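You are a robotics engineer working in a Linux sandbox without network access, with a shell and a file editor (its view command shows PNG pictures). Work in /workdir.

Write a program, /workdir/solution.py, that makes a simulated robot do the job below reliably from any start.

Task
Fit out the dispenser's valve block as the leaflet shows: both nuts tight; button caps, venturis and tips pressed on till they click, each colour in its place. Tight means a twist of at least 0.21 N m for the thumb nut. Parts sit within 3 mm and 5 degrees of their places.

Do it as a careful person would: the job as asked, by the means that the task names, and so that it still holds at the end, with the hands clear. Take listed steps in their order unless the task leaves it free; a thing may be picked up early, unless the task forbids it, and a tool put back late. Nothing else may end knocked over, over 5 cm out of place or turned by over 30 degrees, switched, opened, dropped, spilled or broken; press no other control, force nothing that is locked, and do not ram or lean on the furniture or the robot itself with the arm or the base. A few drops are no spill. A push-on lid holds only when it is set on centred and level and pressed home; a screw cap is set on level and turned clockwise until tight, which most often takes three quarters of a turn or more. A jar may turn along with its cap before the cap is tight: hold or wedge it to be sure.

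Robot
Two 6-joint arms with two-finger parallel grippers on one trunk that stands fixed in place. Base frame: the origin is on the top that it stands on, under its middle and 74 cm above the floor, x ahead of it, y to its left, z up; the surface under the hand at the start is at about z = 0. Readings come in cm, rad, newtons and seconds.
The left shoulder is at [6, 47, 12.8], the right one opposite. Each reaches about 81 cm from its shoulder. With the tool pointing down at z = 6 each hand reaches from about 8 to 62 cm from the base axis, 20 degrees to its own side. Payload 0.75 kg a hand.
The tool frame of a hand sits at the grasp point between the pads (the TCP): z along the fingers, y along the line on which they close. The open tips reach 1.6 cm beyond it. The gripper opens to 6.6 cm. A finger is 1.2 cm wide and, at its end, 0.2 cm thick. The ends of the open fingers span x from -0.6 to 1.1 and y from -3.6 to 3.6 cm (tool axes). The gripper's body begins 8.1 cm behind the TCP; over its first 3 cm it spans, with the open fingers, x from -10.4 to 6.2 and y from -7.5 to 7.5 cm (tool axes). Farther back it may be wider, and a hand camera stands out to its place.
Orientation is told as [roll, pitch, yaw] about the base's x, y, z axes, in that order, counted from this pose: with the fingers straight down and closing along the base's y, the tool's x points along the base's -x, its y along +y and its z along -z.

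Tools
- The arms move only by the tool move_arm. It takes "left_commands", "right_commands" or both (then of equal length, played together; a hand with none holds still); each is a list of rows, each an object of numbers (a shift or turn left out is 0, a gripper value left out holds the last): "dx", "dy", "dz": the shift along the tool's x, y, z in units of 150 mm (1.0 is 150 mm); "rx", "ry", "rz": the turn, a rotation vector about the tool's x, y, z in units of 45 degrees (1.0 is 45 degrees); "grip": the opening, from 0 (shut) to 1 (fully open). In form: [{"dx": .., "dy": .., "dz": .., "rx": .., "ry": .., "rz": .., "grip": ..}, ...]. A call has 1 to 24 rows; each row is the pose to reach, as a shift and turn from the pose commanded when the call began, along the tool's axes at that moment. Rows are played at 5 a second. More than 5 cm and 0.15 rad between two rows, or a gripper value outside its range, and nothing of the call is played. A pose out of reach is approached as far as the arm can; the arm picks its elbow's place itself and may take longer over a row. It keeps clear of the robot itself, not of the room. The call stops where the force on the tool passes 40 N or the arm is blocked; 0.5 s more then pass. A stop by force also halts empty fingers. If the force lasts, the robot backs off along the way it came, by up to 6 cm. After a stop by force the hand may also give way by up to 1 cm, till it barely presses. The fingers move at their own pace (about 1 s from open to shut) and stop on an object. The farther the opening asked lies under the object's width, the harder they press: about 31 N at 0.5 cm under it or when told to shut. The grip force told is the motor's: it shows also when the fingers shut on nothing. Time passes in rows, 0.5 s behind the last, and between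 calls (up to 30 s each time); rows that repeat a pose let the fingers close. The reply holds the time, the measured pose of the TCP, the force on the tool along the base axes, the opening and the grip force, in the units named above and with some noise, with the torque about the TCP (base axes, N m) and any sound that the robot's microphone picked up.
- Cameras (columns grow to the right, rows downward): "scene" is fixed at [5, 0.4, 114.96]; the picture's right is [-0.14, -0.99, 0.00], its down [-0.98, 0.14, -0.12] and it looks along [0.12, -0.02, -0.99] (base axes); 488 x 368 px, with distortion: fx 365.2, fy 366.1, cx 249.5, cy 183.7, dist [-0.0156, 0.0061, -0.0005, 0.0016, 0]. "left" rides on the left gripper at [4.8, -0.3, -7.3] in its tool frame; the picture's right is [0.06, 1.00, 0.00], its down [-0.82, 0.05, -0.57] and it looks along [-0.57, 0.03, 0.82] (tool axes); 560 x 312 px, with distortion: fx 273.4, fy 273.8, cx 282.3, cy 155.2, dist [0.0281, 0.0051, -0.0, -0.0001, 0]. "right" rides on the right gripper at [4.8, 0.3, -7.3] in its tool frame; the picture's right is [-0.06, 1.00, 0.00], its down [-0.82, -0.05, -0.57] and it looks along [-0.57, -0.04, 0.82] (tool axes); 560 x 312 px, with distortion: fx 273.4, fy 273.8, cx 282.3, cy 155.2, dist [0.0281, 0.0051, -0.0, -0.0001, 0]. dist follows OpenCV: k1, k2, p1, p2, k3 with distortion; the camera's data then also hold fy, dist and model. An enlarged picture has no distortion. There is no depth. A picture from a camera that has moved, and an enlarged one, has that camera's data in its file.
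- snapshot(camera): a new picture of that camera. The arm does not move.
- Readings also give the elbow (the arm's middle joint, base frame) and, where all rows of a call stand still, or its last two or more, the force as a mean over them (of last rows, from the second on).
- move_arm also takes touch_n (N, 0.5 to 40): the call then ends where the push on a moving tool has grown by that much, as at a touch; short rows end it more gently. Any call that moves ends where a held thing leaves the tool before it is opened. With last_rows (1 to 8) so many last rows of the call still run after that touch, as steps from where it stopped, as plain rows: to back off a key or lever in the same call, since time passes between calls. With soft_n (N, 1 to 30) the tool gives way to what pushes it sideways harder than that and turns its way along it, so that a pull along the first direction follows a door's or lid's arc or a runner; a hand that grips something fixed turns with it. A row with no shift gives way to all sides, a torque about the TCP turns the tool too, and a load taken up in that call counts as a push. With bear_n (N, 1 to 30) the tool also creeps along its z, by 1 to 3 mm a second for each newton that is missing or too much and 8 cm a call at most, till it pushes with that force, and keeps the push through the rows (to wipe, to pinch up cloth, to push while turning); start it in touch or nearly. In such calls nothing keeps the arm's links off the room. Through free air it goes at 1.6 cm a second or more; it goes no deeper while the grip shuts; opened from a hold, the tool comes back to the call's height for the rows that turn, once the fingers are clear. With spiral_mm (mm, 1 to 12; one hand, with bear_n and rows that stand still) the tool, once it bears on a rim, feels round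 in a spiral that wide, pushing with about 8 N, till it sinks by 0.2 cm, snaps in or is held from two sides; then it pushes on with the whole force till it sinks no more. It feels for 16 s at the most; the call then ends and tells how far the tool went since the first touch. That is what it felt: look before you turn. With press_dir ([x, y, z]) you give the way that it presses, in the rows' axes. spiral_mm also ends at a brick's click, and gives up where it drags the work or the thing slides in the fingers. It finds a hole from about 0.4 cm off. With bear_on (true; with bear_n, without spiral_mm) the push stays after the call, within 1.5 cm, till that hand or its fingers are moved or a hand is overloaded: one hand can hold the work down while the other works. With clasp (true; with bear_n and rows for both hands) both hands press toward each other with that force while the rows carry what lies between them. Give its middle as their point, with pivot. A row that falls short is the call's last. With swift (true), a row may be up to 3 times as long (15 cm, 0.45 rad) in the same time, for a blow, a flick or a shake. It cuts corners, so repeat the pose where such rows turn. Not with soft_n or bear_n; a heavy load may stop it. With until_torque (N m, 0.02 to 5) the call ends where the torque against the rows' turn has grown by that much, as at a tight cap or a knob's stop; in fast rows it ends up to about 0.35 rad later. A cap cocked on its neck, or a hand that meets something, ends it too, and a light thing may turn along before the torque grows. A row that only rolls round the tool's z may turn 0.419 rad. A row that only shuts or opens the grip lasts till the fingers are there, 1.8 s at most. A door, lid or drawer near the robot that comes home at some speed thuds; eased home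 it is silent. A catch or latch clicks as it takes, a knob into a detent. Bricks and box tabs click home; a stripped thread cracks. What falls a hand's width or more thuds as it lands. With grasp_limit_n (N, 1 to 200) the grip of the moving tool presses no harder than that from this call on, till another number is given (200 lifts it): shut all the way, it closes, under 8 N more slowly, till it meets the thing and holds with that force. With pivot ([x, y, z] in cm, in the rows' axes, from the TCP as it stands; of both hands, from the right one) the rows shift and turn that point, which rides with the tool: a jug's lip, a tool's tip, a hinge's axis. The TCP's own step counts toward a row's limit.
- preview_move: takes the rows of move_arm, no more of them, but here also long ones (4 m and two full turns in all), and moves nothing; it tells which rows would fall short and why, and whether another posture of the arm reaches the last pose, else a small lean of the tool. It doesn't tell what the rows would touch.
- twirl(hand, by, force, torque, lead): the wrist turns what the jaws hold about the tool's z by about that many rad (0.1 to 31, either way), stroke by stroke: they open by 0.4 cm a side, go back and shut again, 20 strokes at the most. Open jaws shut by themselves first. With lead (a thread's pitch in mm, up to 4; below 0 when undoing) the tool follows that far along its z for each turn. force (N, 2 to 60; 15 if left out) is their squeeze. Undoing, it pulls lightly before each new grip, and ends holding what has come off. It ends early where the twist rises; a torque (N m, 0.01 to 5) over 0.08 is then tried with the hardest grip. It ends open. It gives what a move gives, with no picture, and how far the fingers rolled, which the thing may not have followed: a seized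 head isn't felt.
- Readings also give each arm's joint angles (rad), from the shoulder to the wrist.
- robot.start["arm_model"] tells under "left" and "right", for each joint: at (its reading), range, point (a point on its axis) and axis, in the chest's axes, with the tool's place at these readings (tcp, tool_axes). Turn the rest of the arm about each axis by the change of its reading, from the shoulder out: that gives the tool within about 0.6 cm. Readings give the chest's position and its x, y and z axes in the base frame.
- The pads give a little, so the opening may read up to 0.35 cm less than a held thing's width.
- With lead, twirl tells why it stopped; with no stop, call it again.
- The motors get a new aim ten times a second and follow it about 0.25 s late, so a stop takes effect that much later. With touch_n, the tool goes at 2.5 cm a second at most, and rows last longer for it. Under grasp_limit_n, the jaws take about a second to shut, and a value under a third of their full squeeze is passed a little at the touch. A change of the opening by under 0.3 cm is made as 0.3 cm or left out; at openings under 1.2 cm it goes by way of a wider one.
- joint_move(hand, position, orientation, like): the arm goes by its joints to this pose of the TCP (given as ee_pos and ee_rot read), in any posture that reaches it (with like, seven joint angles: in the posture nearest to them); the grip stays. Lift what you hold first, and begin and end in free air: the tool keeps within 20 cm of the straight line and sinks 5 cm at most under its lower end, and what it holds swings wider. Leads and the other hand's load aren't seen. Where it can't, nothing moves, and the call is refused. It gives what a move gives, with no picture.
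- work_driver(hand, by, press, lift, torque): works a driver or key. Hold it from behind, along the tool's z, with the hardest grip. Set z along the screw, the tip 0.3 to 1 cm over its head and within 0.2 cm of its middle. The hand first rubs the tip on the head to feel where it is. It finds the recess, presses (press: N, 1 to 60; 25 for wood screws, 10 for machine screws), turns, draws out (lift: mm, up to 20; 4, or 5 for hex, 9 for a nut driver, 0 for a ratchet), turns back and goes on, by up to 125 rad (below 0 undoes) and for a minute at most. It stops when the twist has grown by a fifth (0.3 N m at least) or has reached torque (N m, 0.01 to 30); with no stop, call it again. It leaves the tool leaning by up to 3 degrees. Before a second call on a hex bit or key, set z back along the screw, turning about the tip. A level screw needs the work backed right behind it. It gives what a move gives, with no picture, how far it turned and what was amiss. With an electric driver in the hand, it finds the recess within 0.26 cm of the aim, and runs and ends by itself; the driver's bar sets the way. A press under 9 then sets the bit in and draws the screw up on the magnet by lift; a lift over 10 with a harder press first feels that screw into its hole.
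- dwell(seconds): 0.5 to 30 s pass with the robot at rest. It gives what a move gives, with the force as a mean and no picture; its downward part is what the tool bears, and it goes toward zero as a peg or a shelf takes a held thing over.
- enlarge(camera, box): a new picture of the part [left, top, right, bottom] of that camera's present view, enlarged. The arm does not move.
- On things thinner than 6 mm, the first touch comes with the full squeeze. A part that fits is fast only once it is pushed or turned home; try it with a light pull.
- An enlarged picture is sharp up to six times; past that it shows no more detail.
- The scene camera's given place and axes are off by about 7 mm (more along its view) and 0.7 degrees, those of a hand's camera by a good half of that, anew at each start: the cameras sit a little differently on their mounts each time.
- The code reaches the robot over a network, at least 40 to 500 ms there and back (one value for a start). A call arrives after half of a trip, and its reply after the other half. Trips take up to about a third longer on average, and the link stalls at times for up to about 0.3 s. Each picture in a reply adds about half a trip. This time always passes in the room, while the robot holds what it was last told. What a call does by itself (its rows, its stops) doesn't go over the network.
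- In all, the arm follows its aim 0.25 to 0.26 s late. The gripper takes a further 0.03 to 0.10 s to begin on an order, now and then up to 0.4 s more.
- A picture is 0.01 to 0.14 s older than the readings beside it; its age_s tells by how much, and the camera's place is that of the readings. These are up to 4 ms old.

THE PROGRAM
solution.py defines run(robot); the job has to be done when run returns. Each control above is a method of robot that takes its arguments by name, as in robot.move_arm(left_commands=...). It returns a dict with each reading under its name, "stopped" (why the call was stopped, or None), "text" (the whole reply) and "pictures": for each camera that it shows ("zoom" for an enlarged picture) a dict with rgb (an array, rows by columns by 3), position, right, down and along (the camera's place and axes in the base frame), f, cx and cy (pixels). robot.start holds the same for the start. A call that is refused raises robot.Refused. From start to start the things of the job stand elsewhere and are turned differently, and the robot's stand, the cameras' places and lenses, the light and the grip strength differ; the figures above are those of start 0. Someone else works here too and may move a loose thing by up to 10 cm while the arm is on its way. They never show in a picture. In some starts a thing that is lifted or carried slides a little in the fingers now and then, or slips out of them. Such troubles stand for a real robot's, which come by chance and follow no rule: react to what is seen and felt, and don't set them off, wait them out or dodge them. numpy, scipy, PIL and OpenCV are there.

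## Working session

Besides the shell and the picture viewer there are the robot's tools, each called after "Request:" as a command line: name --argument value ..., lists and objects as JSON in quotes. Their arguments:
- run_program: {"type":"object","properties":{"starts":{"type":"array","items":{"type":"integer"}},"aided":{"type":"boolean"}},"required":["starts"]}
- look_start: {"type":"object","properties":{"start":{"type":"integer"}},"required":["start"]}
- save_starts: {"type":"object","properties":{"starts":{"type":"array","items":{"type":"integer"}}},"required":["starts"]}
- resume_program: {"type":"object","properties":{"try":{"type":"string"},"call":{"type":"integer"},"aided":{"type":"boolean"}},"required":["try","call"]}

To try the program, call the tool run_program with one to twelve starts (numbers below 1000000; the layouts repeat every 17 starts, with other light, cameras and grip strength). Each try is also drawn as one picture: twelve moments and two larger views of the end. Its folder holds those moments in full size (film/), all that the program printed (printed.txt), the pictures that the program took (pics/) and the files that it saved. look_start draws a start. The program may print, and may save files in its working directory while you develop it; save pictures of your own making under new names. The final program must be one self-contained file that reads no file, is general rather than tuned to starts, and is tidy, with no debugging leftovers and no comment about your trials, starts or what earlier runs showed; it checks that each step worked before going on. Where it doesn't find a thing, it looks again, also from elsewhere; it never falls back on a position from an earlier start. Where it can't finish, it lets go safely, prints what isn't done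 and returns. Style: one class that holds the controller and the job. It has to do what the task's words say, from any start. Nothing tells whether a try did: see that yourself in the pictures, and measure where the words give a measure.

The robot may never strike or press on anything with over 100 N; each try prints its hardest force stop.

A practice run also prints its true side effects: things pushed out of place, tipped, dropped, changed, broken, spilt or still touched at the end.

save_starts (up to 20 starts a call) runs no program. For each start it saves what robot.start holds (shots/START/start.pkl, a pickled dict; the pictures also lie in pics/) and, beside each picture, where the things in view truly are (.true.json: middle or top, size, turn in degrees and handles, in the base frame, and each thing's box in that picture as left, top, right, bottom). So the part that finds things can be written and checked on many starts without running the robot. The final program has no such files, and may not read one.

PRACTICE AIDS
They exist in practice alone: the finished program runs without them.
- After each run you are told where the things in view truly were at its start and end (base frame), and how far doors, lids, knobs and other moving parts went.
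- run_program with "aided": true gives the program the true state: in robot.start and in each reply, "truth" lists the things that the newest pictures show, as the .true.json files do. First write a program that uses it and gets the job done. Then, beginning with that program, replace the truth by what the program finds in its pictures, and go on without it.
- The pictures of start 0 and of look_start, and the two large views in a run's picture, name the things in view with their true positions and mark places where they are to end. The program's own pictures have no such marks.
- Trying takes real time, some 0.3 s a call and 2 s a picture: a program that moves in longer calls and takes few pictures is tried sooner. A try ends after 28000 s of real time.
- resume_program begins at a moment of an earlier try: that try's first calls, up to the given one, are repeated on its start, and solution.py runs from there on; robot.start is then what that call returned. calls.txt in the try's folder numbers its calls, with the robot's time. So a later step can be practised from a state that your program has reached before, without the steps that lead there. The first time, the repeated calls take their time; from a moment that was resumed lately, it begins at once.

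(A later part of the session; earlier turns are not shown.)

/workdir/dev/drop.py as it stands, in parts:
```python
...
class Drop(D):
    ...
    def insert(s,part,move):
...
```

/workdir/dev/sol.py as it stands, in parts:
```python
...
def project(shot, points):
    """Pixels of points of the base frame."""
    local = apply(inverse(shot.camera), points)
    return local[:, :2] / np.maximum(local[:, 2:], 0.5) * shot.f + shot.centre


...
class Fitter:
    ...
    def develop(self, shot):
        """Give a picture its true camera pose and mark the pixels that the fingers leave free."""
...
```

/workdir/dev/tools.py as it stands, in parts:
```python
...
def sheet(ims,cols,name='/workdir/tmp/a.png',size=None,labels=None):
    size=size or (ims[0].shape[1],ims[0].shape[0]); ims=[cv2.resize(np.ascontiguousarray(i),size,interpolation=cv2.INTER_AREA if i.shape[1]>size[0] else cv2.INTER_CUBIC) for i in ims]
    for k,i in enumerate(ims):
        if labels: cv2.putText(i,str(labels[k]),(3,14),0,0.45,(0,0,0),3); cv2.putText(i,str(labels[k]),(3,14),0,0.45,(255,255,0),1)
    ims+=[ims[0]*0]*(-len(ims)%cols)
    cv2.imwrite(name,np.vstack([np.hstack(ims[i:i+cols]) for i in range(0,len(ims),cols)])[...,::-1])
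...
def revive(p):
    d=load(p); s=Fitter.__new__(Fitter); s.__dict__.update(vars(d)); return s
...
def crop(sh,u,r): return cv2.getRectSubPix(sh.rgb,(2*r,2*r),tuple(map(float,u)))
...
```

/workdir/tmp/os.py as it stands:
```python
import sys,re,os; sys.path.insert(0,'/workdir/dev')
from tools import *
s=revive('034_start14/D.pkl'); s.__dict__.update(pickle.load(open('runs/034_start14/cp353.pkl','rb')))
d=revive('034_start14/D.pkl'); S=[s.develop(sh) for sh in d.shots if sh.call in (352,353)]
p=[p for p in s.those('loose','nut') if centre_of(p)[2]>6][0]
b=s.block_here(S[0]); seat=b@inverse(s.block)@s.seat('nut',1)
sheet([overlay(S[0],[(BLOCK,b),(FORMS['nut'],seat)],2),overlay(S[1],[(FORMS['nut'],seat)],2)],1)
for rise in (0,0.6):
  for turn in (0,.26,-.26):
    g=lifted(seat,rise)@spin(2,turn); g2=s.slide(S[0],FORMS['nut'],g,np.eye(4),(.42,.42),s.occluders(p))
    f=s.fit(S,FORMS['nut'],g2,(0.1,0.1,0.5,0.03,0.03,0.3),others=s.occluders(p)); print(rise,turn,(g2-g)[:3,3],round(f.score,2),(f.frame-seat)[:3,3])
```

Request:
run_program --starts '[18,19,21,22,23,26,27,28,29,30]' --aided true

```text
start 18: the program ran to its end; ended at 616 s after 309 calls; force stops 0; side effects: none; picture: runs/035_start18/film.png
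truly, at the start (base frame, cm): inlet strainer middle [35.1, 23.9, 1.4], turned -174.0 degrees; inlet strainer middle [49.8, 41.0, 1.4], turned -21.0 degrees; inlet strainer middle [22.8, 34.9, 1.4], turned 24.0 degrees; inlet strainer middle [45.1, 45.8, 1.4], turned 54.0 degrees; retaining plate middle [43.3, 3.9, 1.8], turned -85.0 degrees; venturi middle [24.7, 27.6, 1.2], turned -47.0 degrees; metering tip middle [22.2, -33.9, 0.8], turned -151.0 degrees; button cap middle [47.4, -38.3, 0.9], turned -60.0 degrees; venturi middle [21.2, 48.5, 1.2], turned 100.0 degrees; metering tip middle [52.3, -25.2, 0.8], turned 11.0 degrees; button cap middle [43.6, -26.9, 2.7], turned -105.0 degrees; venturi middle [49.5, 50.8, 1.2], turned 84.0 degrees; metering tip middle [35.4, -46.5, 0.8], turned -96.0 degrees; button cap middle [28.1, -41.5, 0.9], turned -107.0 degrees; venturi middle [48.4, 28.9, 1.2], turned -41.0 degrees; metering tip middle [32.2, -45.3, 0.7], turned 13.0 degrees
truly, at the end (base frame, cm): inlet strainer middle [35.1, 23.9, 1.4], turned -174.0 degrees; inlet strainer middle [49.8, 41.0, 1.4], turned -21.0 degrees; inlet strainer middle [22.2, 34.5, 1.4], turned 21.0 degrees; inlet strainer middle [45.1, 45.8, 1.4], turned 54.0 degrees; retaining plate middle [32.1, 3.6, 7.3], turned -90.0 degrees; venturi middle [16.8, -0.2, 1.2], turned 165.0 degrees; metering tip middle [22.2, -33.9, 0.8], turned -151.0 degrees; button cap middle [47.4, -38.3, 0.9], turned -60.0 degrees; venturi middle [21.2, 48.5, 1.2], turned 100.0 degrees; metering tip middle [30.2, -1.4, 9.2], turned -95.0 degrees; button cap middle [43.6, -26.9, 2.7], turned -105.0 degrees; venturi middle [49.5, 50.8, 1.2], turned 84.0 degrees; metering tip middle [35.4, -46.5, 0.8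], turned -96.0 degrees; button cap middle [28.1, -41.5, 0.9], turned -107.0 degrees; venturi middle [20.8, 40.8, 1.2], turned -34.0 degrees; metering tip middle [32.2, -45.3, 0.7], turned 13.0 degrees

start 19: the program ran to its end; ended at 533 s after 269 calls; force stops 0; side effects: none; picture: runs/035_start19/film.png
truly, at the start (base frame, cm): inlet strainer middle [20.0, 24.1, 1.4], turned 80.0 degrees; inlet strainer middle [16.8, 32.8, 1.4], turned -110.0 degrees; inlet strainer middle [25.8, 43.6, 1.4], turned 122.0 degrees; inlet strainer middle [38.0, 17.8, 1.4], turned 5.0 degrees; retaining plate middle [44.5, 3.5, 1.8], turned -90.0 degrees; venturi middle [50.7, 19.5, 1.2], turned -149.0 degrees; metering tip middle [49.2, -32.8, 0.7], turned 30.0 degrees; button cap middle [36.9, -15.9, 0.9], turned -108.0 degrees; venturi middle [27.4, 35.7, 1.2], turned 170.0 degrees; metering tip middle [25.0, -36.1, 0.7], turned -72.0 degrees; button cap middle [36.6, -46.5, 0.9], turned 38.0 degrees; venturi middle [49.9, 28.7, 1.2], turned -135.0 degrees; metering tip middle [53.3, -23.7, 0.7], turned -22.0 degrees; button cap middle [49.0, -22.4, 0.9], turned -132.0 degrees; venturi middle [59.9, 31.7, 1.2], turned 43.0 degrees; metering tip middle [49.6, -9.7, 0.7], turned -15.0 degrees
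truly, at the end (base frame, cm): inlet strainer middle [35.9, 22.5, 1.1], turned 21.0 degrees; inlet strainer middle [16.8, 32.8, 1.4], turned -110.0 degrees; inlet strainer middle [25.0, 12.1, 5.4], turned 179.0 degrees; inlet strainer middle [32.7, 0.9, 7.0], turned -6.0 degrees; retaining plate middle [44.5, 3.5, 1.8], turned -90.0 degrees; venturi middle [50.7, 19.5, 1.2], turned -149.0 degrees; metering tip middle [49.2, -32.8, 0.7], turned 30.0 degrees; button cap middle [36.9, -15.9, 0.9], turned -108.0 degrees; venturi middle [27.4, 35.7, 1.2], turned 170.0 degrees; metering tip middle [25.0, -36.1, 0.7], turned -72.0 degrees; button cap middle [36.6, -46.5, 0.9], turned 38.0 degrees; venturi middle [49.9, 28.7, 1.2], turned -135.0 degrees; metering tip middle [53.3, -23.7, 0.7], turned -22.0 degrees; button cap middle [49.0, -22.4, 0.9], turned -132.0 degrees; venturi middle [59.9, 31.7, 1.2], turned 43.0 degrees; metering tip middle [49.6, -9.7, 0.7], turned -15.0 degrees

start 21: the program ran to its end; ended at 681 s after 329 calls; force stops 0; side effects: none; picture: runs/035_start21/film.png
truly, at the start (base frame, cm): inlet strainer middle [46.6, 30.6, 1.4], turned 136.0 degrees; inlet strainer middle [22.8, 20.6, 1.4], turned 104.0 degrees; inlet strainer middle [48.3, 16.9, 1.4], turned 81.0 degrees; inlet strainer middle [22.9, 28.4, 1.4], turned 3.0 degrees; retaining plate middle [45.4, -11.2, 1.8], turned -91.0 degrees; venturi middle [35.4, 42.4, 1.2], turned -39.0 degrees; metering tip middle [38.4, -23.6, 0.8], turned 104.0 degrees; button cap middle [49.6, -22.7, 0.9], turned 13.0 degrees; venturi middle [18.0, 14.8, 1.2], turned 78.0 degrees; metering tip middle [21.5, -36.3, 0.8], turned 158.0 degrees; venturi middle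 [16.2, 33.2, 1.2], turned 23.0 degrees; metering tip middle [46.7, -34.0, 0.8], turned 80.0 degrees; button cap middle [29.8, -35.1, 2.7], turned 0.0 degrees; venturi middle [27.0, 24.2, 1.2], turned 85.0 degrees; metering tip middle [36.5, -54.1, 0.7], turned -7.0 degrees; button cap middle [46.7, -51.6, 0.9], turned 128.0 degrees
truly, at the end (base frame, cm): inlet strainer middle [46.6, 30.6, 1.4], turned 136.0 degrees; inlet strainer middle [22.8, 20.6, 1.4], turned 104.0 degrees; inlet strainer middle [48.3, 16.9, 1.4], turned 81.0 degrees; inlet strainer middle [22.9, 28.4, 1.4], turned 3.0 degrees; retaining plate middle [32.1, -6.5, 7.3], turned -90.0 degrees; venturi middle [35.4, 42.4, 1.2], turned -39.0 degrees; metering tip middle [38.4, -23.6, 0.8], turned 104.0 degrees; button cap middle [31.9, -18.5, 8.6], turned 126.0 degrees; venturi middle [29.2, 0.1, 5.2], turned 178.0 degrees; metering tip middle [30.5, -6.2, 9.2], turned 34.0 degrees; venturi middle [16.2, 33.2, 1.2], turned 23.0 degrees; metering tip middle [46.7, -34.0, 0.8], turned 80.0 degrees; button cap middle [29.8, -35.1, 2.7], turned 0.0 degrees; venturi middle [27.0, 24.2, 1.2], turned 85.0 degrees; metering tip middle [36.5, -54.1, 0.7], turned -7.0 degrees; button cap middle [46.7, -51.6, 0.9], turned 128.0 degrees

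start 22: the program ran to its end; ended at 672 s after 336 calls; force stops 0; side effects: none; picture: runs/035_start22/film.png
truly, at the start (base frame, cm): inlet strainer middle [45.8, 50.3, 1.4], turned 110.0 degrees; inlet strainer middle [50.3, 17.5, 1.4], turned 7.0 degrees; inlet strainer middle [20.0, 28.8, 1.4], turned -25.0 degrees; inlet strainer middle [55.7, 29.7, 1.4], turned -95.0 degrees; retaining plate middle [44.5, 3.5, 1.8], turned -90.0 degrees; venturi middle [23.7, 49.6, 1.2], turned 135.0 degrees; metering tip middle [39.8, -44.7, 0.7], turned -70.0 degrees; button cap middle [49.3, -23.7, 0.9], turned 99.0 degrees; venturi middle [45.8, 26.8, 1.2], turned -176.0 degrees; button cap middle [25.4, -20.5, 0.9], turned -142.0 degrees; venturi middle [41.2, 22.5, 1.2], turned 76.0 degrees; metering tip middle [45.9, -35.9, 0.8], turned 169.0 degrees; button cap middle [39.8, -14.1, 0.9], turned -148.0 degrees; venturi middle [51.3, 35.9, 1.2], turned 73.0 degrees; metering tip middle [46.3, -39.6, 0.7], turned -1.0 degrees; button cap middle [50.6, -1.4, 0.9], turned -151.0 degrees
truly, at the end (base frame, cm): inlet strainer middle [50.3, 17.5, 1.4], turned 7.0 degrees; inlet strainer middle [20.0, 28.8, 1.4], turned -25.0 degrees; inlet strainer middle [55.7, 29.7, 1.4], turned -95.0 degrees; retaining plate middle [32.2, 3.6, 7.3], turned -90.0 degrees; venturi middle [23.7, 49.6, 1.2], turned 135.0 degrees; metering tip middle [39.8, -44.7, 0.7], turned -70.0 degrees; button cap middle [49.3, -23.7, 0.9], turned 99.0 degrees; venturi middle [18.6, 0.2, 1.2], turned -85.0 degrees; metering tip middle [26.4, 3.4, 4.8], turned -110.0 degrees; button cap middle [2.4, -15.4, 1.3], turned -149.0 degrees; venturi middle [13.7, 10.3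, 1.2], turned 92.0 degrees; metering tip middle [45.9, -35.9, 0.8], turned 169.0 degrees; button cap middle [39.8, -14.1, 0.9], turned -148.0 degrees; venturi middle [51.3, 35.9, 1.2], turned 73.0 degrees; metering tip middle [46.3, -39.6, 0.7], turned -1.0 degrees; button cap middle [50.6, -1.4, 0.9], turned -151.0 degrees

start 23: the program ran to its end; ended at 748 s after 420 calls; force stops 0; side effects: none; picture: runs/035_start23/film.png
truly, at the start (base frame, cm): inlet strainer middle [16.4, 38.4, 1.4], turned -18.0 degrees; inlet strainer middle [41.9, 28.5, 1.4], turned 167.0 degrees; inlet strainer middle [34.7, 12.3, 1.4], turned -51.0 degrees; inlet strainer middle [35.4, 18.4, 1.4], turned 154.0 degrees; retaining plate middle [42.1, -1.9, 1.8], turned -95.0 degrees; venturi middle [29.5, 19.6, 1.2], turned -9.0 degrees; metering tip middle [20.6, -42.1, 0.7], turned -44.0 degrees; button cap middle [28.5, -48.2, 0.9], turned 44.0 degrees; venturi middle [40.3, 22.9, 1.2], turned 163.0 degrees; metering tip middle [32.3, 7.5, 0.8], turned -164.0 degrees; button cap middle [42.7, -42.7, 0.9], turned 25.0 degrees; venturi middle [9.2, 28.6, 1.2], turned -171.0 degrees; metering tip middle [43.0, -26.7, 0.8], turned -75.0 degrees; button cap middle [19.5, -26.9, 0.9], turned 16.0 degrees; venturi middle [48.8, 25.1, 1.2], turned 55.0 degrees; metering tip middle [32.7, -17.1, 0.8], turned -47.0 degrees
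truly, at the end (base frame, cm): inlet strainer middle [41.9, 28.5, 1.4], turned 167.0 degrees; inlet strainer middle [34.7, 12.3, 1.4], turned -51.0 degrees; inlet strainer middle [35.4, 18.4, 1.4], turned 154.0 degrees; retaining plate middle [27.0, -1.5, 7.3], turned -90.0 degrees; venturi middle [44.6, -20.5, 1.2], turned 29.0 degrees; metering tip middle [20.6, -42.1, 0.7], turned -44.0 degrees; button cap middle [28.5, -48.2, 0.9], turned 44.0 degrees; venturi middle [38.2, -5.0, 1.1], turned -144.0 degrees; metering tip middle [4.9, 3.8, 0.8], turned -107.0 degrees; button cap middle [26.3, -2.2, 8.6], turned -32.0 degrees; metering tip middle [43.0, -26.7, 0.8], turned -75.0 degrees; button cap middle [19.5, -26.9, 0.9], turned 16.0 degrees; venturi middle [48.8, 25.1, 1.2], turned 55.0 degrees; metering tip middle [32.7, -17.1, 0.8], turned -47.0 degrees; button cap middle [31.5, -26.7, 2.7], turned 62.0 degrees; thumb nut middle [21.7, -36.7, 0.8], turned -80.0 degrees

start 26: the program ran to its end; ended at 717 s after 365 calls; force stops 0; side effects: none; picture: runs/035_start26/film.png
truly, at the start (base frame, cm): inlet strainer middle [37.7, 8.2, 1.4], turned 124.0 degrees; inlet strainer middle [41.2, 12.8, 1.4], turned 120.0 degrees; inlet strainer middle [36.4, 37.8, 1.4], turned 165.0 degrees; inlet strainer middle [48.4, 12.8, 1.4], turned -5.0 degrees; retaining plate middle [45.3, -7.1, 1.8], turned -89.0 degrees; venturi middle [22.6, 39.5, 1.2], turned -149.0 degrees; metering tip middle [26.1, -40.8, 0.7], turned -82.0 degrees; button cap middle [21.9, -28.5, 0.9], turned -135.0 degrees; venturi middle [22.4, 15.6, 1.2], turned -39.0 degrees; metering tip middle [48.1, -35.5, 0.7], turned -56.0 degrees; button cap middle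 [47.9, -49.5, 0.9], turned -157.0 degrees; metering tip middle [21.8, -37.0, 0.7], turned -60.0 degrees; button cap middle [31.4, -44.7, 2.7], turned 111.0 degrees; venturi middle [25.2, 25.9, 1.2], turned 174.0 degrees; metering tip middle [37.6, -11.4, 0.8], turned 88.0 degrees; button cap middle [50.4, -43.2, 0.9], turned 15.0 degrees
truly, at the end (base frame, cm): inlet strainer middle [37.7, 8.2, 1.4], turned 124.0 degrees; inlet strainer middle [41.2, 12.8, 1.4], turned 120.0 degrees; inlet strainer middle [36.4, 37.8, 1.4], turned 165.0 degrees; inlet strainer middle [48.4, 12.8, 1.4], turned -5.0 degrees; retaining plate middle [32.2, -6.6, 7.3], turned -90.0 degrees; venturi middle [22.6, 39.5, 1.2], turned -149.0 degrees; metering tip middle [26.1, -40.8, 0.7], turned -82.0 degrees; button cap middle [21.9, -28.5, 0.9], turned -135.0 degrees; venturi middle [18.8, 29.8, 1.2], turned 92.0 degrees; metering tip middle [48.1, -35.5, 0.7], turned -56.0 degrees; button cap middle [47.9, -49.5, 0.9], turned -157.0 degrees; metering tip middle [21.8, -37.0, 0.7], turned -60.0 degrees; button cap middle [30.5, -5.5, 8.6], turned -158.0 degrees; venturi middle [25.2, 25.9, 1.2], turned 174.0 degrees; metering tip middle [27.6, -13.9, 4.8], turned 106.0 degrees; button cap middle [50.4, -43.2, 0.9], turned 15.0 degrees

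start 27: the program ran to its end; ended at 637 s after 323 calls; force stops 0; side effects: none; picture: runs/035_start27/film.png
truly, at the start (base frame, cm): inlet strainer middle [57.6, 24.2, 1.4], turned -158.0 degrees; inlet strainer middle [24.5, 27.2, 1.4], turned -113.0 degrees; inlet strainer middle [63.6, 16.6, 1.4], turned -41.0 degrees; inlet strainer middle [15.2, 12.8, 1.4], turned 160.0 degrees; retaining plate middle [44.3, -6.3, 1.8], turned -85.0 degrees; venturi middle [27.2, 44.1, 1.2], turned -17.0 degrees; metering tip middle [35.0, -24.1, 0.8], turned -86.0 degrees; button cap middle [49.5, -39.0, 0.9], turned 14.0 degrees; venturi middle [18.9, 35.5, 1.2], turned 141.0 degrees; metering tip middle [48.8, -26.9, 0.7], turned -34.0 degrees; button cap middle [50.3, -47.1, 0.9], turned -125.0 degrees; venturi middle [51.3, 18.5, 1.2], turned 120.0 degrees; metering tip middle [49.9, -30.5, 0.8], turned -21.0 degrees; button cap middle [22.5, -25.3, 0.9], turned -63.0 degrees; venturi middle [57.1, 30.3, 1.2], turned 106.0 degrees; metering tip middle [26.6, -28.2, 0.7], turned -143.0 degrees
truly, at the end (base frame, cm): inlet strainer middle [57.6, 24.2, 1.4], turned -158.0 degrees; inlet strainer middle [24.5, 27.2, 1.4], turned -113.0 degrees; inlet strainer middle [63.6, 16.6, 1.4], turned -41.0 degrees; inlet strainer middle [15.2, 12.8, 1.4], turned 160.0 degrees; retaining plate middle [32.1, -6.6, 7.3], turned -90.0 degrees; venturi middle [27.2, 44.1, 1.2], turned -17.0 degrees; metering tip middle [35.0, -24.1, 0.8], turned -86.0 degrees; button cap middle [49.5, -39.0, 0.9], turned 14.0 degrees; venturi middle [18.9, 35.5, 1.2], turned 141.0 degrees; metering tip middle [23.5, -13.5, 4.8], turned 10.0 degrees; button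 cap middle [50.3, -47.1, 0.9], turned -125.0 degrees; venturi middle [41.7, -8.7, 1.2], turned 46.0 degrees; metering tip middle [49.9, -30.5, 0.8], turned -21.0 degrees; button cap middle [2.8, -5.7, 0.9], turned -95.0 degrees; venturi middle [57.1, 30.3, 1.2], turned 106.0 degrees; metering tip middle [26.6, -28.2, 0.7], turned -143.0 degrees

start 28: the program ran to its end; ended at 579 s after 260 calls; force stops 0; side effects: none; picture: runs/035_start28/film.png
truly, at the start (base frame, cm): inlet strainer middle [49.2, 15.5, 1.4], turned 60.0 degrees; inlet strainer middle [50.7, 30.5, 1.4], turned 55.0 degrees; inlet strainer middle [51.0, 10.1, 1.4], turned 93.0 degrees; inlet strainer middle [37.4, 12.3, 1.4], turned -37.0 degrees; retaining plate middle [43.2, -9.4, 1.8], turned -89.0 degrees; venturi middle [18.4, 17.4, 1.2], turned 171.0 degrees; metering tip middle [36.6, -18.3, 0.7], turned 174.0 degrees; venturi middle [20.9, 25.1, 1.2], turned 4.0 degrees; metering tip middle [25.5, -41.7, 0.7], turned 174.0 degrees; button cap middle [41.6, -50.8, 1.3], turned 177.0 degrees; venturi middle [28.9, 14.2, 1.2], turned 163.0 degrees; metering tip middle [26.4, -38.1, 0.8], turned -78.0 degrees; button cap middle [50.3, -7.3, 0.9], turned -98.0 degrees; venturi middle [44.1, 10.8, 1.2], turned 2.0 degrees; metering tip middle [46.9, -44.3, 0.7], turned 15.0 degrees; button cap middle [50.6, -14.8, 0.9], turned 25.0 degrees
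truly, at the end (base frame, cm): inlet strainer middle [30.4, 6.2, 5.4], turned 119.0 degrees; inlet strainer middle [42.8, 14.0, 1.1], turned -179.0 degrees; inlet strainer middle [24.3, -0.4, 5.4], turned 124.0 degrees; inlet strainer middle [37.5, 12.3, 1.4], turned -35.0 degrees; retaining plate middle [43.2, -9.4, 1.8], turned -89.0 degrees; venturi middle [18.4, 17.4, 1.2], turned 171.0 degrees; metering tip middle [36.6, -18.3, 0.7], turned 174.0 degrees; button cap middle [25.7, -47.6, 0.9], turned 28.0 degrees; venturi middle [20.9, 25.1, 1.2], turned 4.0 degrees; metering tip middle [25.5, -41.7, 0.7], turned 174.0 degrees; button cap middle [41.6, -50.8, 1.3], turned 177.0 degrees; venturi middle [28.9, 14.2, 1.2], turned 163.0 degrees; metering tip middle [26.4, -38.1, 0.8], turned -78.0 degrees; button cap middle [50.3, -7.3, 0.9], turned -98.0 degrees; venturi middle [44.1, 10.8, 1.2], turned 2.0 degrees; metering tip middle [46.9, -44.3, 0.7], turned 15.0 degrees

start 29: the program ran to its end; ended at 714 s after 350 calls; force stops 0; side effects: none; picture: runs/035_start29/film.png
truly, at the start (base frame, cm): inlet strainer middle [14.6, 20.2, 1.4], turned 18.0 degrees; inlet strainer middle [12.9, 12.4, 1.4], turned -65.0 degrees; inlet strainer middle [45.1, 40.1, 1.4], turned -128.0 degrees; inlet strainer middle [56.9, 30.3, 1.4], turned 39.0 degrees; retaining plate middle [44.5, -6.5, 1.8], turned -90.0 degrees; venturi middle [30.2, 43.3, 1.2], turned -178.0 degrees; metering tip middle [33.1, -26.3, 0.8], turned 14.0 degrees; button cap middle [49.2, -48.4, 0.9], turned -114.0 degrees; venturi middle [56.1, 20.0, 1.2], turned -18.0 degrees; metering tip middle [52.3, -34.7, 0.8], turned -150.0 degrees; button cap middle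 [35.7, -36.5, 2.7], turned -70.0 degrees; venturi middle [23.5, 34.1, 1.2], turned 163.0 degrees; metering tip middle [48.4, -35.9, 0.7], turned -34.0 degrees; button cap middle [41.1, -42.3, 2.7], turned 65.0 degrees; venturi middle [17.6, 30.5, 1.2], turned -93.0 degrees; button cap middle [38.9, -16.5, 0.9], turned -3.0 degrees
truly, at the end (base frame, cm): inlet strainer middle [14.6, 20.2, 1.4], turned 18.0 degrees; inlet strainer middle [12.6, 12.6, 1.4], turned -65.0 degrees; inlet strainer middle [45.1, 40.1, 1.4], turned -128.0 degrees; inlet strainer middle [56.9, 30.3, 1.4], turned 39.0 degrees; retaining plate middle [32.2, -6.4, 7.3], turned -90.0 degrees; venturi middle [30.2, 43.3, 1.2], turned -178.0 degrees; metering tip middle [33.1, -26.3, 0.8], turned 14.0 degrees; button cap middle [49.2, -48.4, 0.9], turned -114.0 degrees; venturi middle [28.1, -9.8, 8.4], turned 176.0 degrees; metering tip middle [17.6, 14.3, 0.8], turned -144.0 degrees; button cap middle [35.7, -36.5, 2.7], turned -70.0 degrees; venturi middle [21.8, 13.6, 1.2], turned -9.0 degrees; metering tip middle [48.4, -35.9, 0.7], turned -34.0 degrees; button cap middle [2.2, -10.8, 1.3], turned -58.0 degrees; venturi middle [17.6, 30.5, 1.2], turned -93.0 degrees; metering tip middle [21.4, -46.0, 0.7], turned -71.0 degrees

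start 30: the program ran to its end; ended at 589 s after 267 calls; force stops 0; side effects: none; picture: runs/035_start30/film.png
truly, at the start (base frame, cm): inlet strainer middle [15.0, 25.4, 1.4], turned -45.0 degrees; inlet strainer middle [17.9, 6.2, 1.4], turned 57.0 degrees; inlet strainer middle [21.6, 13.4, 1.4], turned -177.0 degrees; inlet strainer middle [11.8, 34.5, 1.4], turned -115.0 degrees; retaining plate middle [43.0, -8.3, 1.8], turned -89.0 degrees; venturi middle [17.2, 16.5, 1.2], turned 81.0 degrees; metering tip middle [23.8, -51.2, 0.7], turned -45.0 degrees; button cap middle [21.7, -26.9, 0.9], turned 123.0 degrees; venturi middle [54.6, 22.7, 1.1], turned 84.0 degrees; metering tip middle [48.0, -47.5, 0.7], turned -29.0 degrees; button cap middle [28.5, -30.0, 2.7], turned -85.0 degrees; venturi middle [49.0, 12.4, 1.2], turned -27.0 degrees; metering tip middle [23.0, -47.5, 0.7], turned -169.0 degrees; button cap middle [32.7, -42.3, 2.7], turned -79.0 degrees; venturi middle [24.7, 24.6, 1.2], turned -55.0 degrees; metering tip middle [20.5, -21.7, 0.8], turned -120.0 degrees
truly, at the end (base frame, cm): inlet strainer middle [31.7, 0.0, 5.1], turned 55.0 degrees; inlet strainer middle [14.6, 7.7, 1.1], turned 126.0 degrees; inlet strainer middle [29.5, 7.2, 5.4], turned 4.0 degrees; inlet strainer middle [11.8, 34.5, 1.4], turned -115.0 degrees; retaining plate middle [43.0, -8.3, 1.8], turned -89.0 degrees; venturi middle [17.2, 16.5, 1.2], turned 81.0 degrees; metering tip middle [23.8, -51.2, 0.7], turned -45.0 degrees; button cap middle [21.7, -26.9, 0.9], turned 123.0 degrees; venturi middle [54.6, 22.7, 1.1], turned 84.0 degrees; metering tip middle [48.0, -47.5, 0.7], turned -29.0 degrees; button cap middle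 [28.5, -30.0, 2.7], turned -85.0 degrees; venturi middle [49.0, 12.4, 1.2], turned -27.0 degrees; metering tip middle [23.0, -47.5, 0.7], turned -169.0 degrees; button cap middle [32.7, -42.3, 2.7], turned -79.0 degrees; venturi middle [24.7, 24.6, 1.2], turned -55.0 degrees; metering tip middle [20.5, -21.7, 0.8], turned -120.0 degrees
```

```bash
cd /workdir; for d in runs/035_*; do echo $d; grep -E "DROPPED|truth|Error" $d/log.txt | sed 's/array//; s/  */ /g' | cut -c1-110 | paste - - | awk '{$2="";$3="";print}' | cut -c1-170; done; python dev/brief.py '035_*' | cut -c1-150 | grep -v "thud\|END\|revise" | head -50
cat > tmp/dv.py <<'E'
import sys; sys.path.insert(0,'/workdir/dev')
from tools import *
import os
ims=[];lab=[]
for run in sorted(glob.glob('runs/035_*')):
    s=revive(os.path.basename(run)+'/D.pkl'); seen=set()
    for sh in s.shots:
        if isinstance(sh.tag,tuple) and sh.tag[0]=='close' and sh.f>400 and tuple(sh.tag[3]) not in seen:
            seen.add(tuple(sh.tag[3])); s.develop(sh); ims.append(crop(sh,project(sh,[sh.tag[3]])[0],110)); lab.append(f'{run[-2:]} {sh.call} {sh.tag[1]}')
sheet(ims,6,labels=lab)
E
python tmp/dv.py
```

```text
runs/035_start18
[153   tip purple [30.57 -1.85 14.03] [170 350] truth ('metering tip', ([-0.3 , -5.23, 5.32]), -95.0, 0)
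[193   nut black [32.14 -4.07 12.84] [210 424] truth False
[240   venturi black [27.05 5.05 14.74] [259 518] truth False
[290   venturi black [26.08 16.9 14.76] [309 615] truth False
runs/035_start19
[122   strainer pale [33.02 0.67 15.74] [140 294] truth ('inlet strainer', ([ 1.86, -2.6 , 3.03]), -6.0, 0)
[163   strainer pale [25.36 12.19 13.8 ] [180 370] truth ('inlet strainer', ([-5.8 , 8.62, 1.43]), 179.0, 0)
[211   strainer pale [32.59 14.62 15.17] [228 452] truth ('inlet strainer', ([ 5.13, 18.99, -2.87]), 21.0, 82)
[252   nut black [24.24 6.55 13.4 ] [269 533] truth False
runs/035_start21
[152   nut black [ 23.54 -10.31 13.28] [169 370] truth False
[199   tip purple [31.18 -6.19 14.44] [216 459] truth ('metering tip', ([0.11, 0.3 , 5.16]), 34.0, 0)
[258   venturi black [26.67 0.19 14.91] [277 579] truth ('venturi', ([-1.23, 6.59, 1.16]), 178.0, 90)
[301   cap blue [ 31.04 -17.67 13.82] [319 662] truth ('button cap', ([ 1.58, -11.99, 4.56]), 126.0, 0)
runs/035_start22
[166   cap green [24.76 -7.06 12.57] [184 381] truth False
[215   venturi black [27.84 10.84 14.34] [233 479] truth False
[263   venturi black [27.99 7.28 14.84] [281 572] truth False
[308   tip purple [30.12 3.84 14.96] [326 652] truth ('metering tip', ([-4.61, -0.32, 0.9 ]), -110.0, 90)
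runs/035_start23
[219   cap green [26.91 -2.24 13.2 ] [236 432] truth ('button cap', ([ 0.36, -0.63, 4.66]), -32.0, 0)
[311   venturi black [26.59 -3.5 15.06] [329 584] truth False
[361   tip purple [24.3 9.34 14.67] [378 667] truth ('metering tip', ([ 6.82, -15.5 , -3.14]), -47.0, 90)
[403   nut black [24.34 -4.85 13.07] [420 748] truth False
runs/035_start26
[186   venturi black [31.63 6.95 14.97] [204 421] truth False
[216   nut black [26.88 -7.35 13.48] [233 476] truth False
[248   cap red [31.04 -8.27 13.44] [265 538] truth ('button cap', ([-0.24, 0.53, 4.77]), -158.0, 180)
[337   tip pink [ 27.05 -11.68 14.74] [354 694] truth ('metering tip', ([-3.15, -7.86, 0.97]), 106.0, 90)
runs/035_start27
[148   nut black [ 29.98 -13.5 13.54] [166 341] truth False
[179   cap red [ 26.16 -15.29 12.54] [197 400] truth False
[226   tip purple [ 25.18 -15.17 14.39] [243 486] truth ('metering tip', ([-7.45, -7.33, 1.05]), 10.0, 90)
[304   venturi black [31.03 -9.17 14.97] [323 636] truth False
runs/035_start28
[123   strainer pale [23.78 -0.6 14.63] [141 328] truth ('inlet strainer', ([ 6.64, 18.92, -2.56]), -37.0, 0)
[163   strainer pale [32.36 6.13 14.18] [180 405] truth ('inlet strainer', ([-6.33, 6.08, 1.44]), 124.0, 0)
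[203   strainer pale [30.15 6.23 15.4 ] [220 492] truth ('inlet strainer', ([-0.3 , 12.75, 1.44]), 119.0, 0)
[243   nut black [ 24.57 -19.2 13.74] [260 578] truth False
runs/035_start29
[183   venturi black [ 27.28 -10.13 14.97] [202 434] truth ('venturi', ([-2.62, -3.46, 4.51]), 176.0, 0)
[241   venturi black [24.97 4.79 15.1 ] [260 542] truth False
[272   cap red [ 25.27 -16.04 12.59] [289 597] truth False
[323   tip purple [26.25 5.48 14.44] [341 703] truth ('metering tip', ([ 2.36, -19.97, -3.09]), 14.0, 90)
runs/035_start30
[130   strainer pale [25.93 5.9 14.65] [147 345] truth ('inlet strainer', ([-9.07, 19.87, -2.53]), -177.0, 0)
[170   strainer pale [30.53 4.94 13.98] [187 426] truth ('inlet strainer', ([-1.14, 13.61, 1.47]), 4.0, 0)
[212   strainer pale [29.67 5.39 14.96] [229 514] truth ('inlet strainer', ([1.1 , 6.53, 1.17]), 55.0, 81)
[250   nut black [ 27.71 -14.44 12.07] [267 588] truth False
== 035_start18
== 035_start19
193  identify False strainer/pale[19.9 24. 1.4]^:0.75 [0. 0. 0.] [0.05]
193  SURVEY () {'place': array([19.89, 24. , 1.35]), 'radius': 13}
== 035_start21
118  surveyed 2 True 20
== 035_start22
125  surveyed 2 True 20
== 035_start23
127  SHIFT venturi/black[29.7 19.5 1.1]L165:0.77
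392  identify False nut/black[ 44.2 -19.8 1.3]L-90:0.59 [0. 0. 0.] [0.52, 0.4, 0.3]
== 035_start26
152  identify False venturi/black[22.3 16.1 1.1]L45:0.82 [0. 0. 0.] [0.05]
152  SURVEY () {'place': array([22.34, 16.07, 1.14]), 'radius': 13}
279  identify False strainer/pale[41.9 -4.4 1.3]^:0.69 [0. 0. 0.] [0.25, 0.1]
== 035_start27
== 035_start28
109  identify False strainer/pale[49. 15.3 1.4]^:0.86 [0. 0. 0.] [0.03]
== 035_start29
== 035_start30
115  surveyed 2 True 21
```

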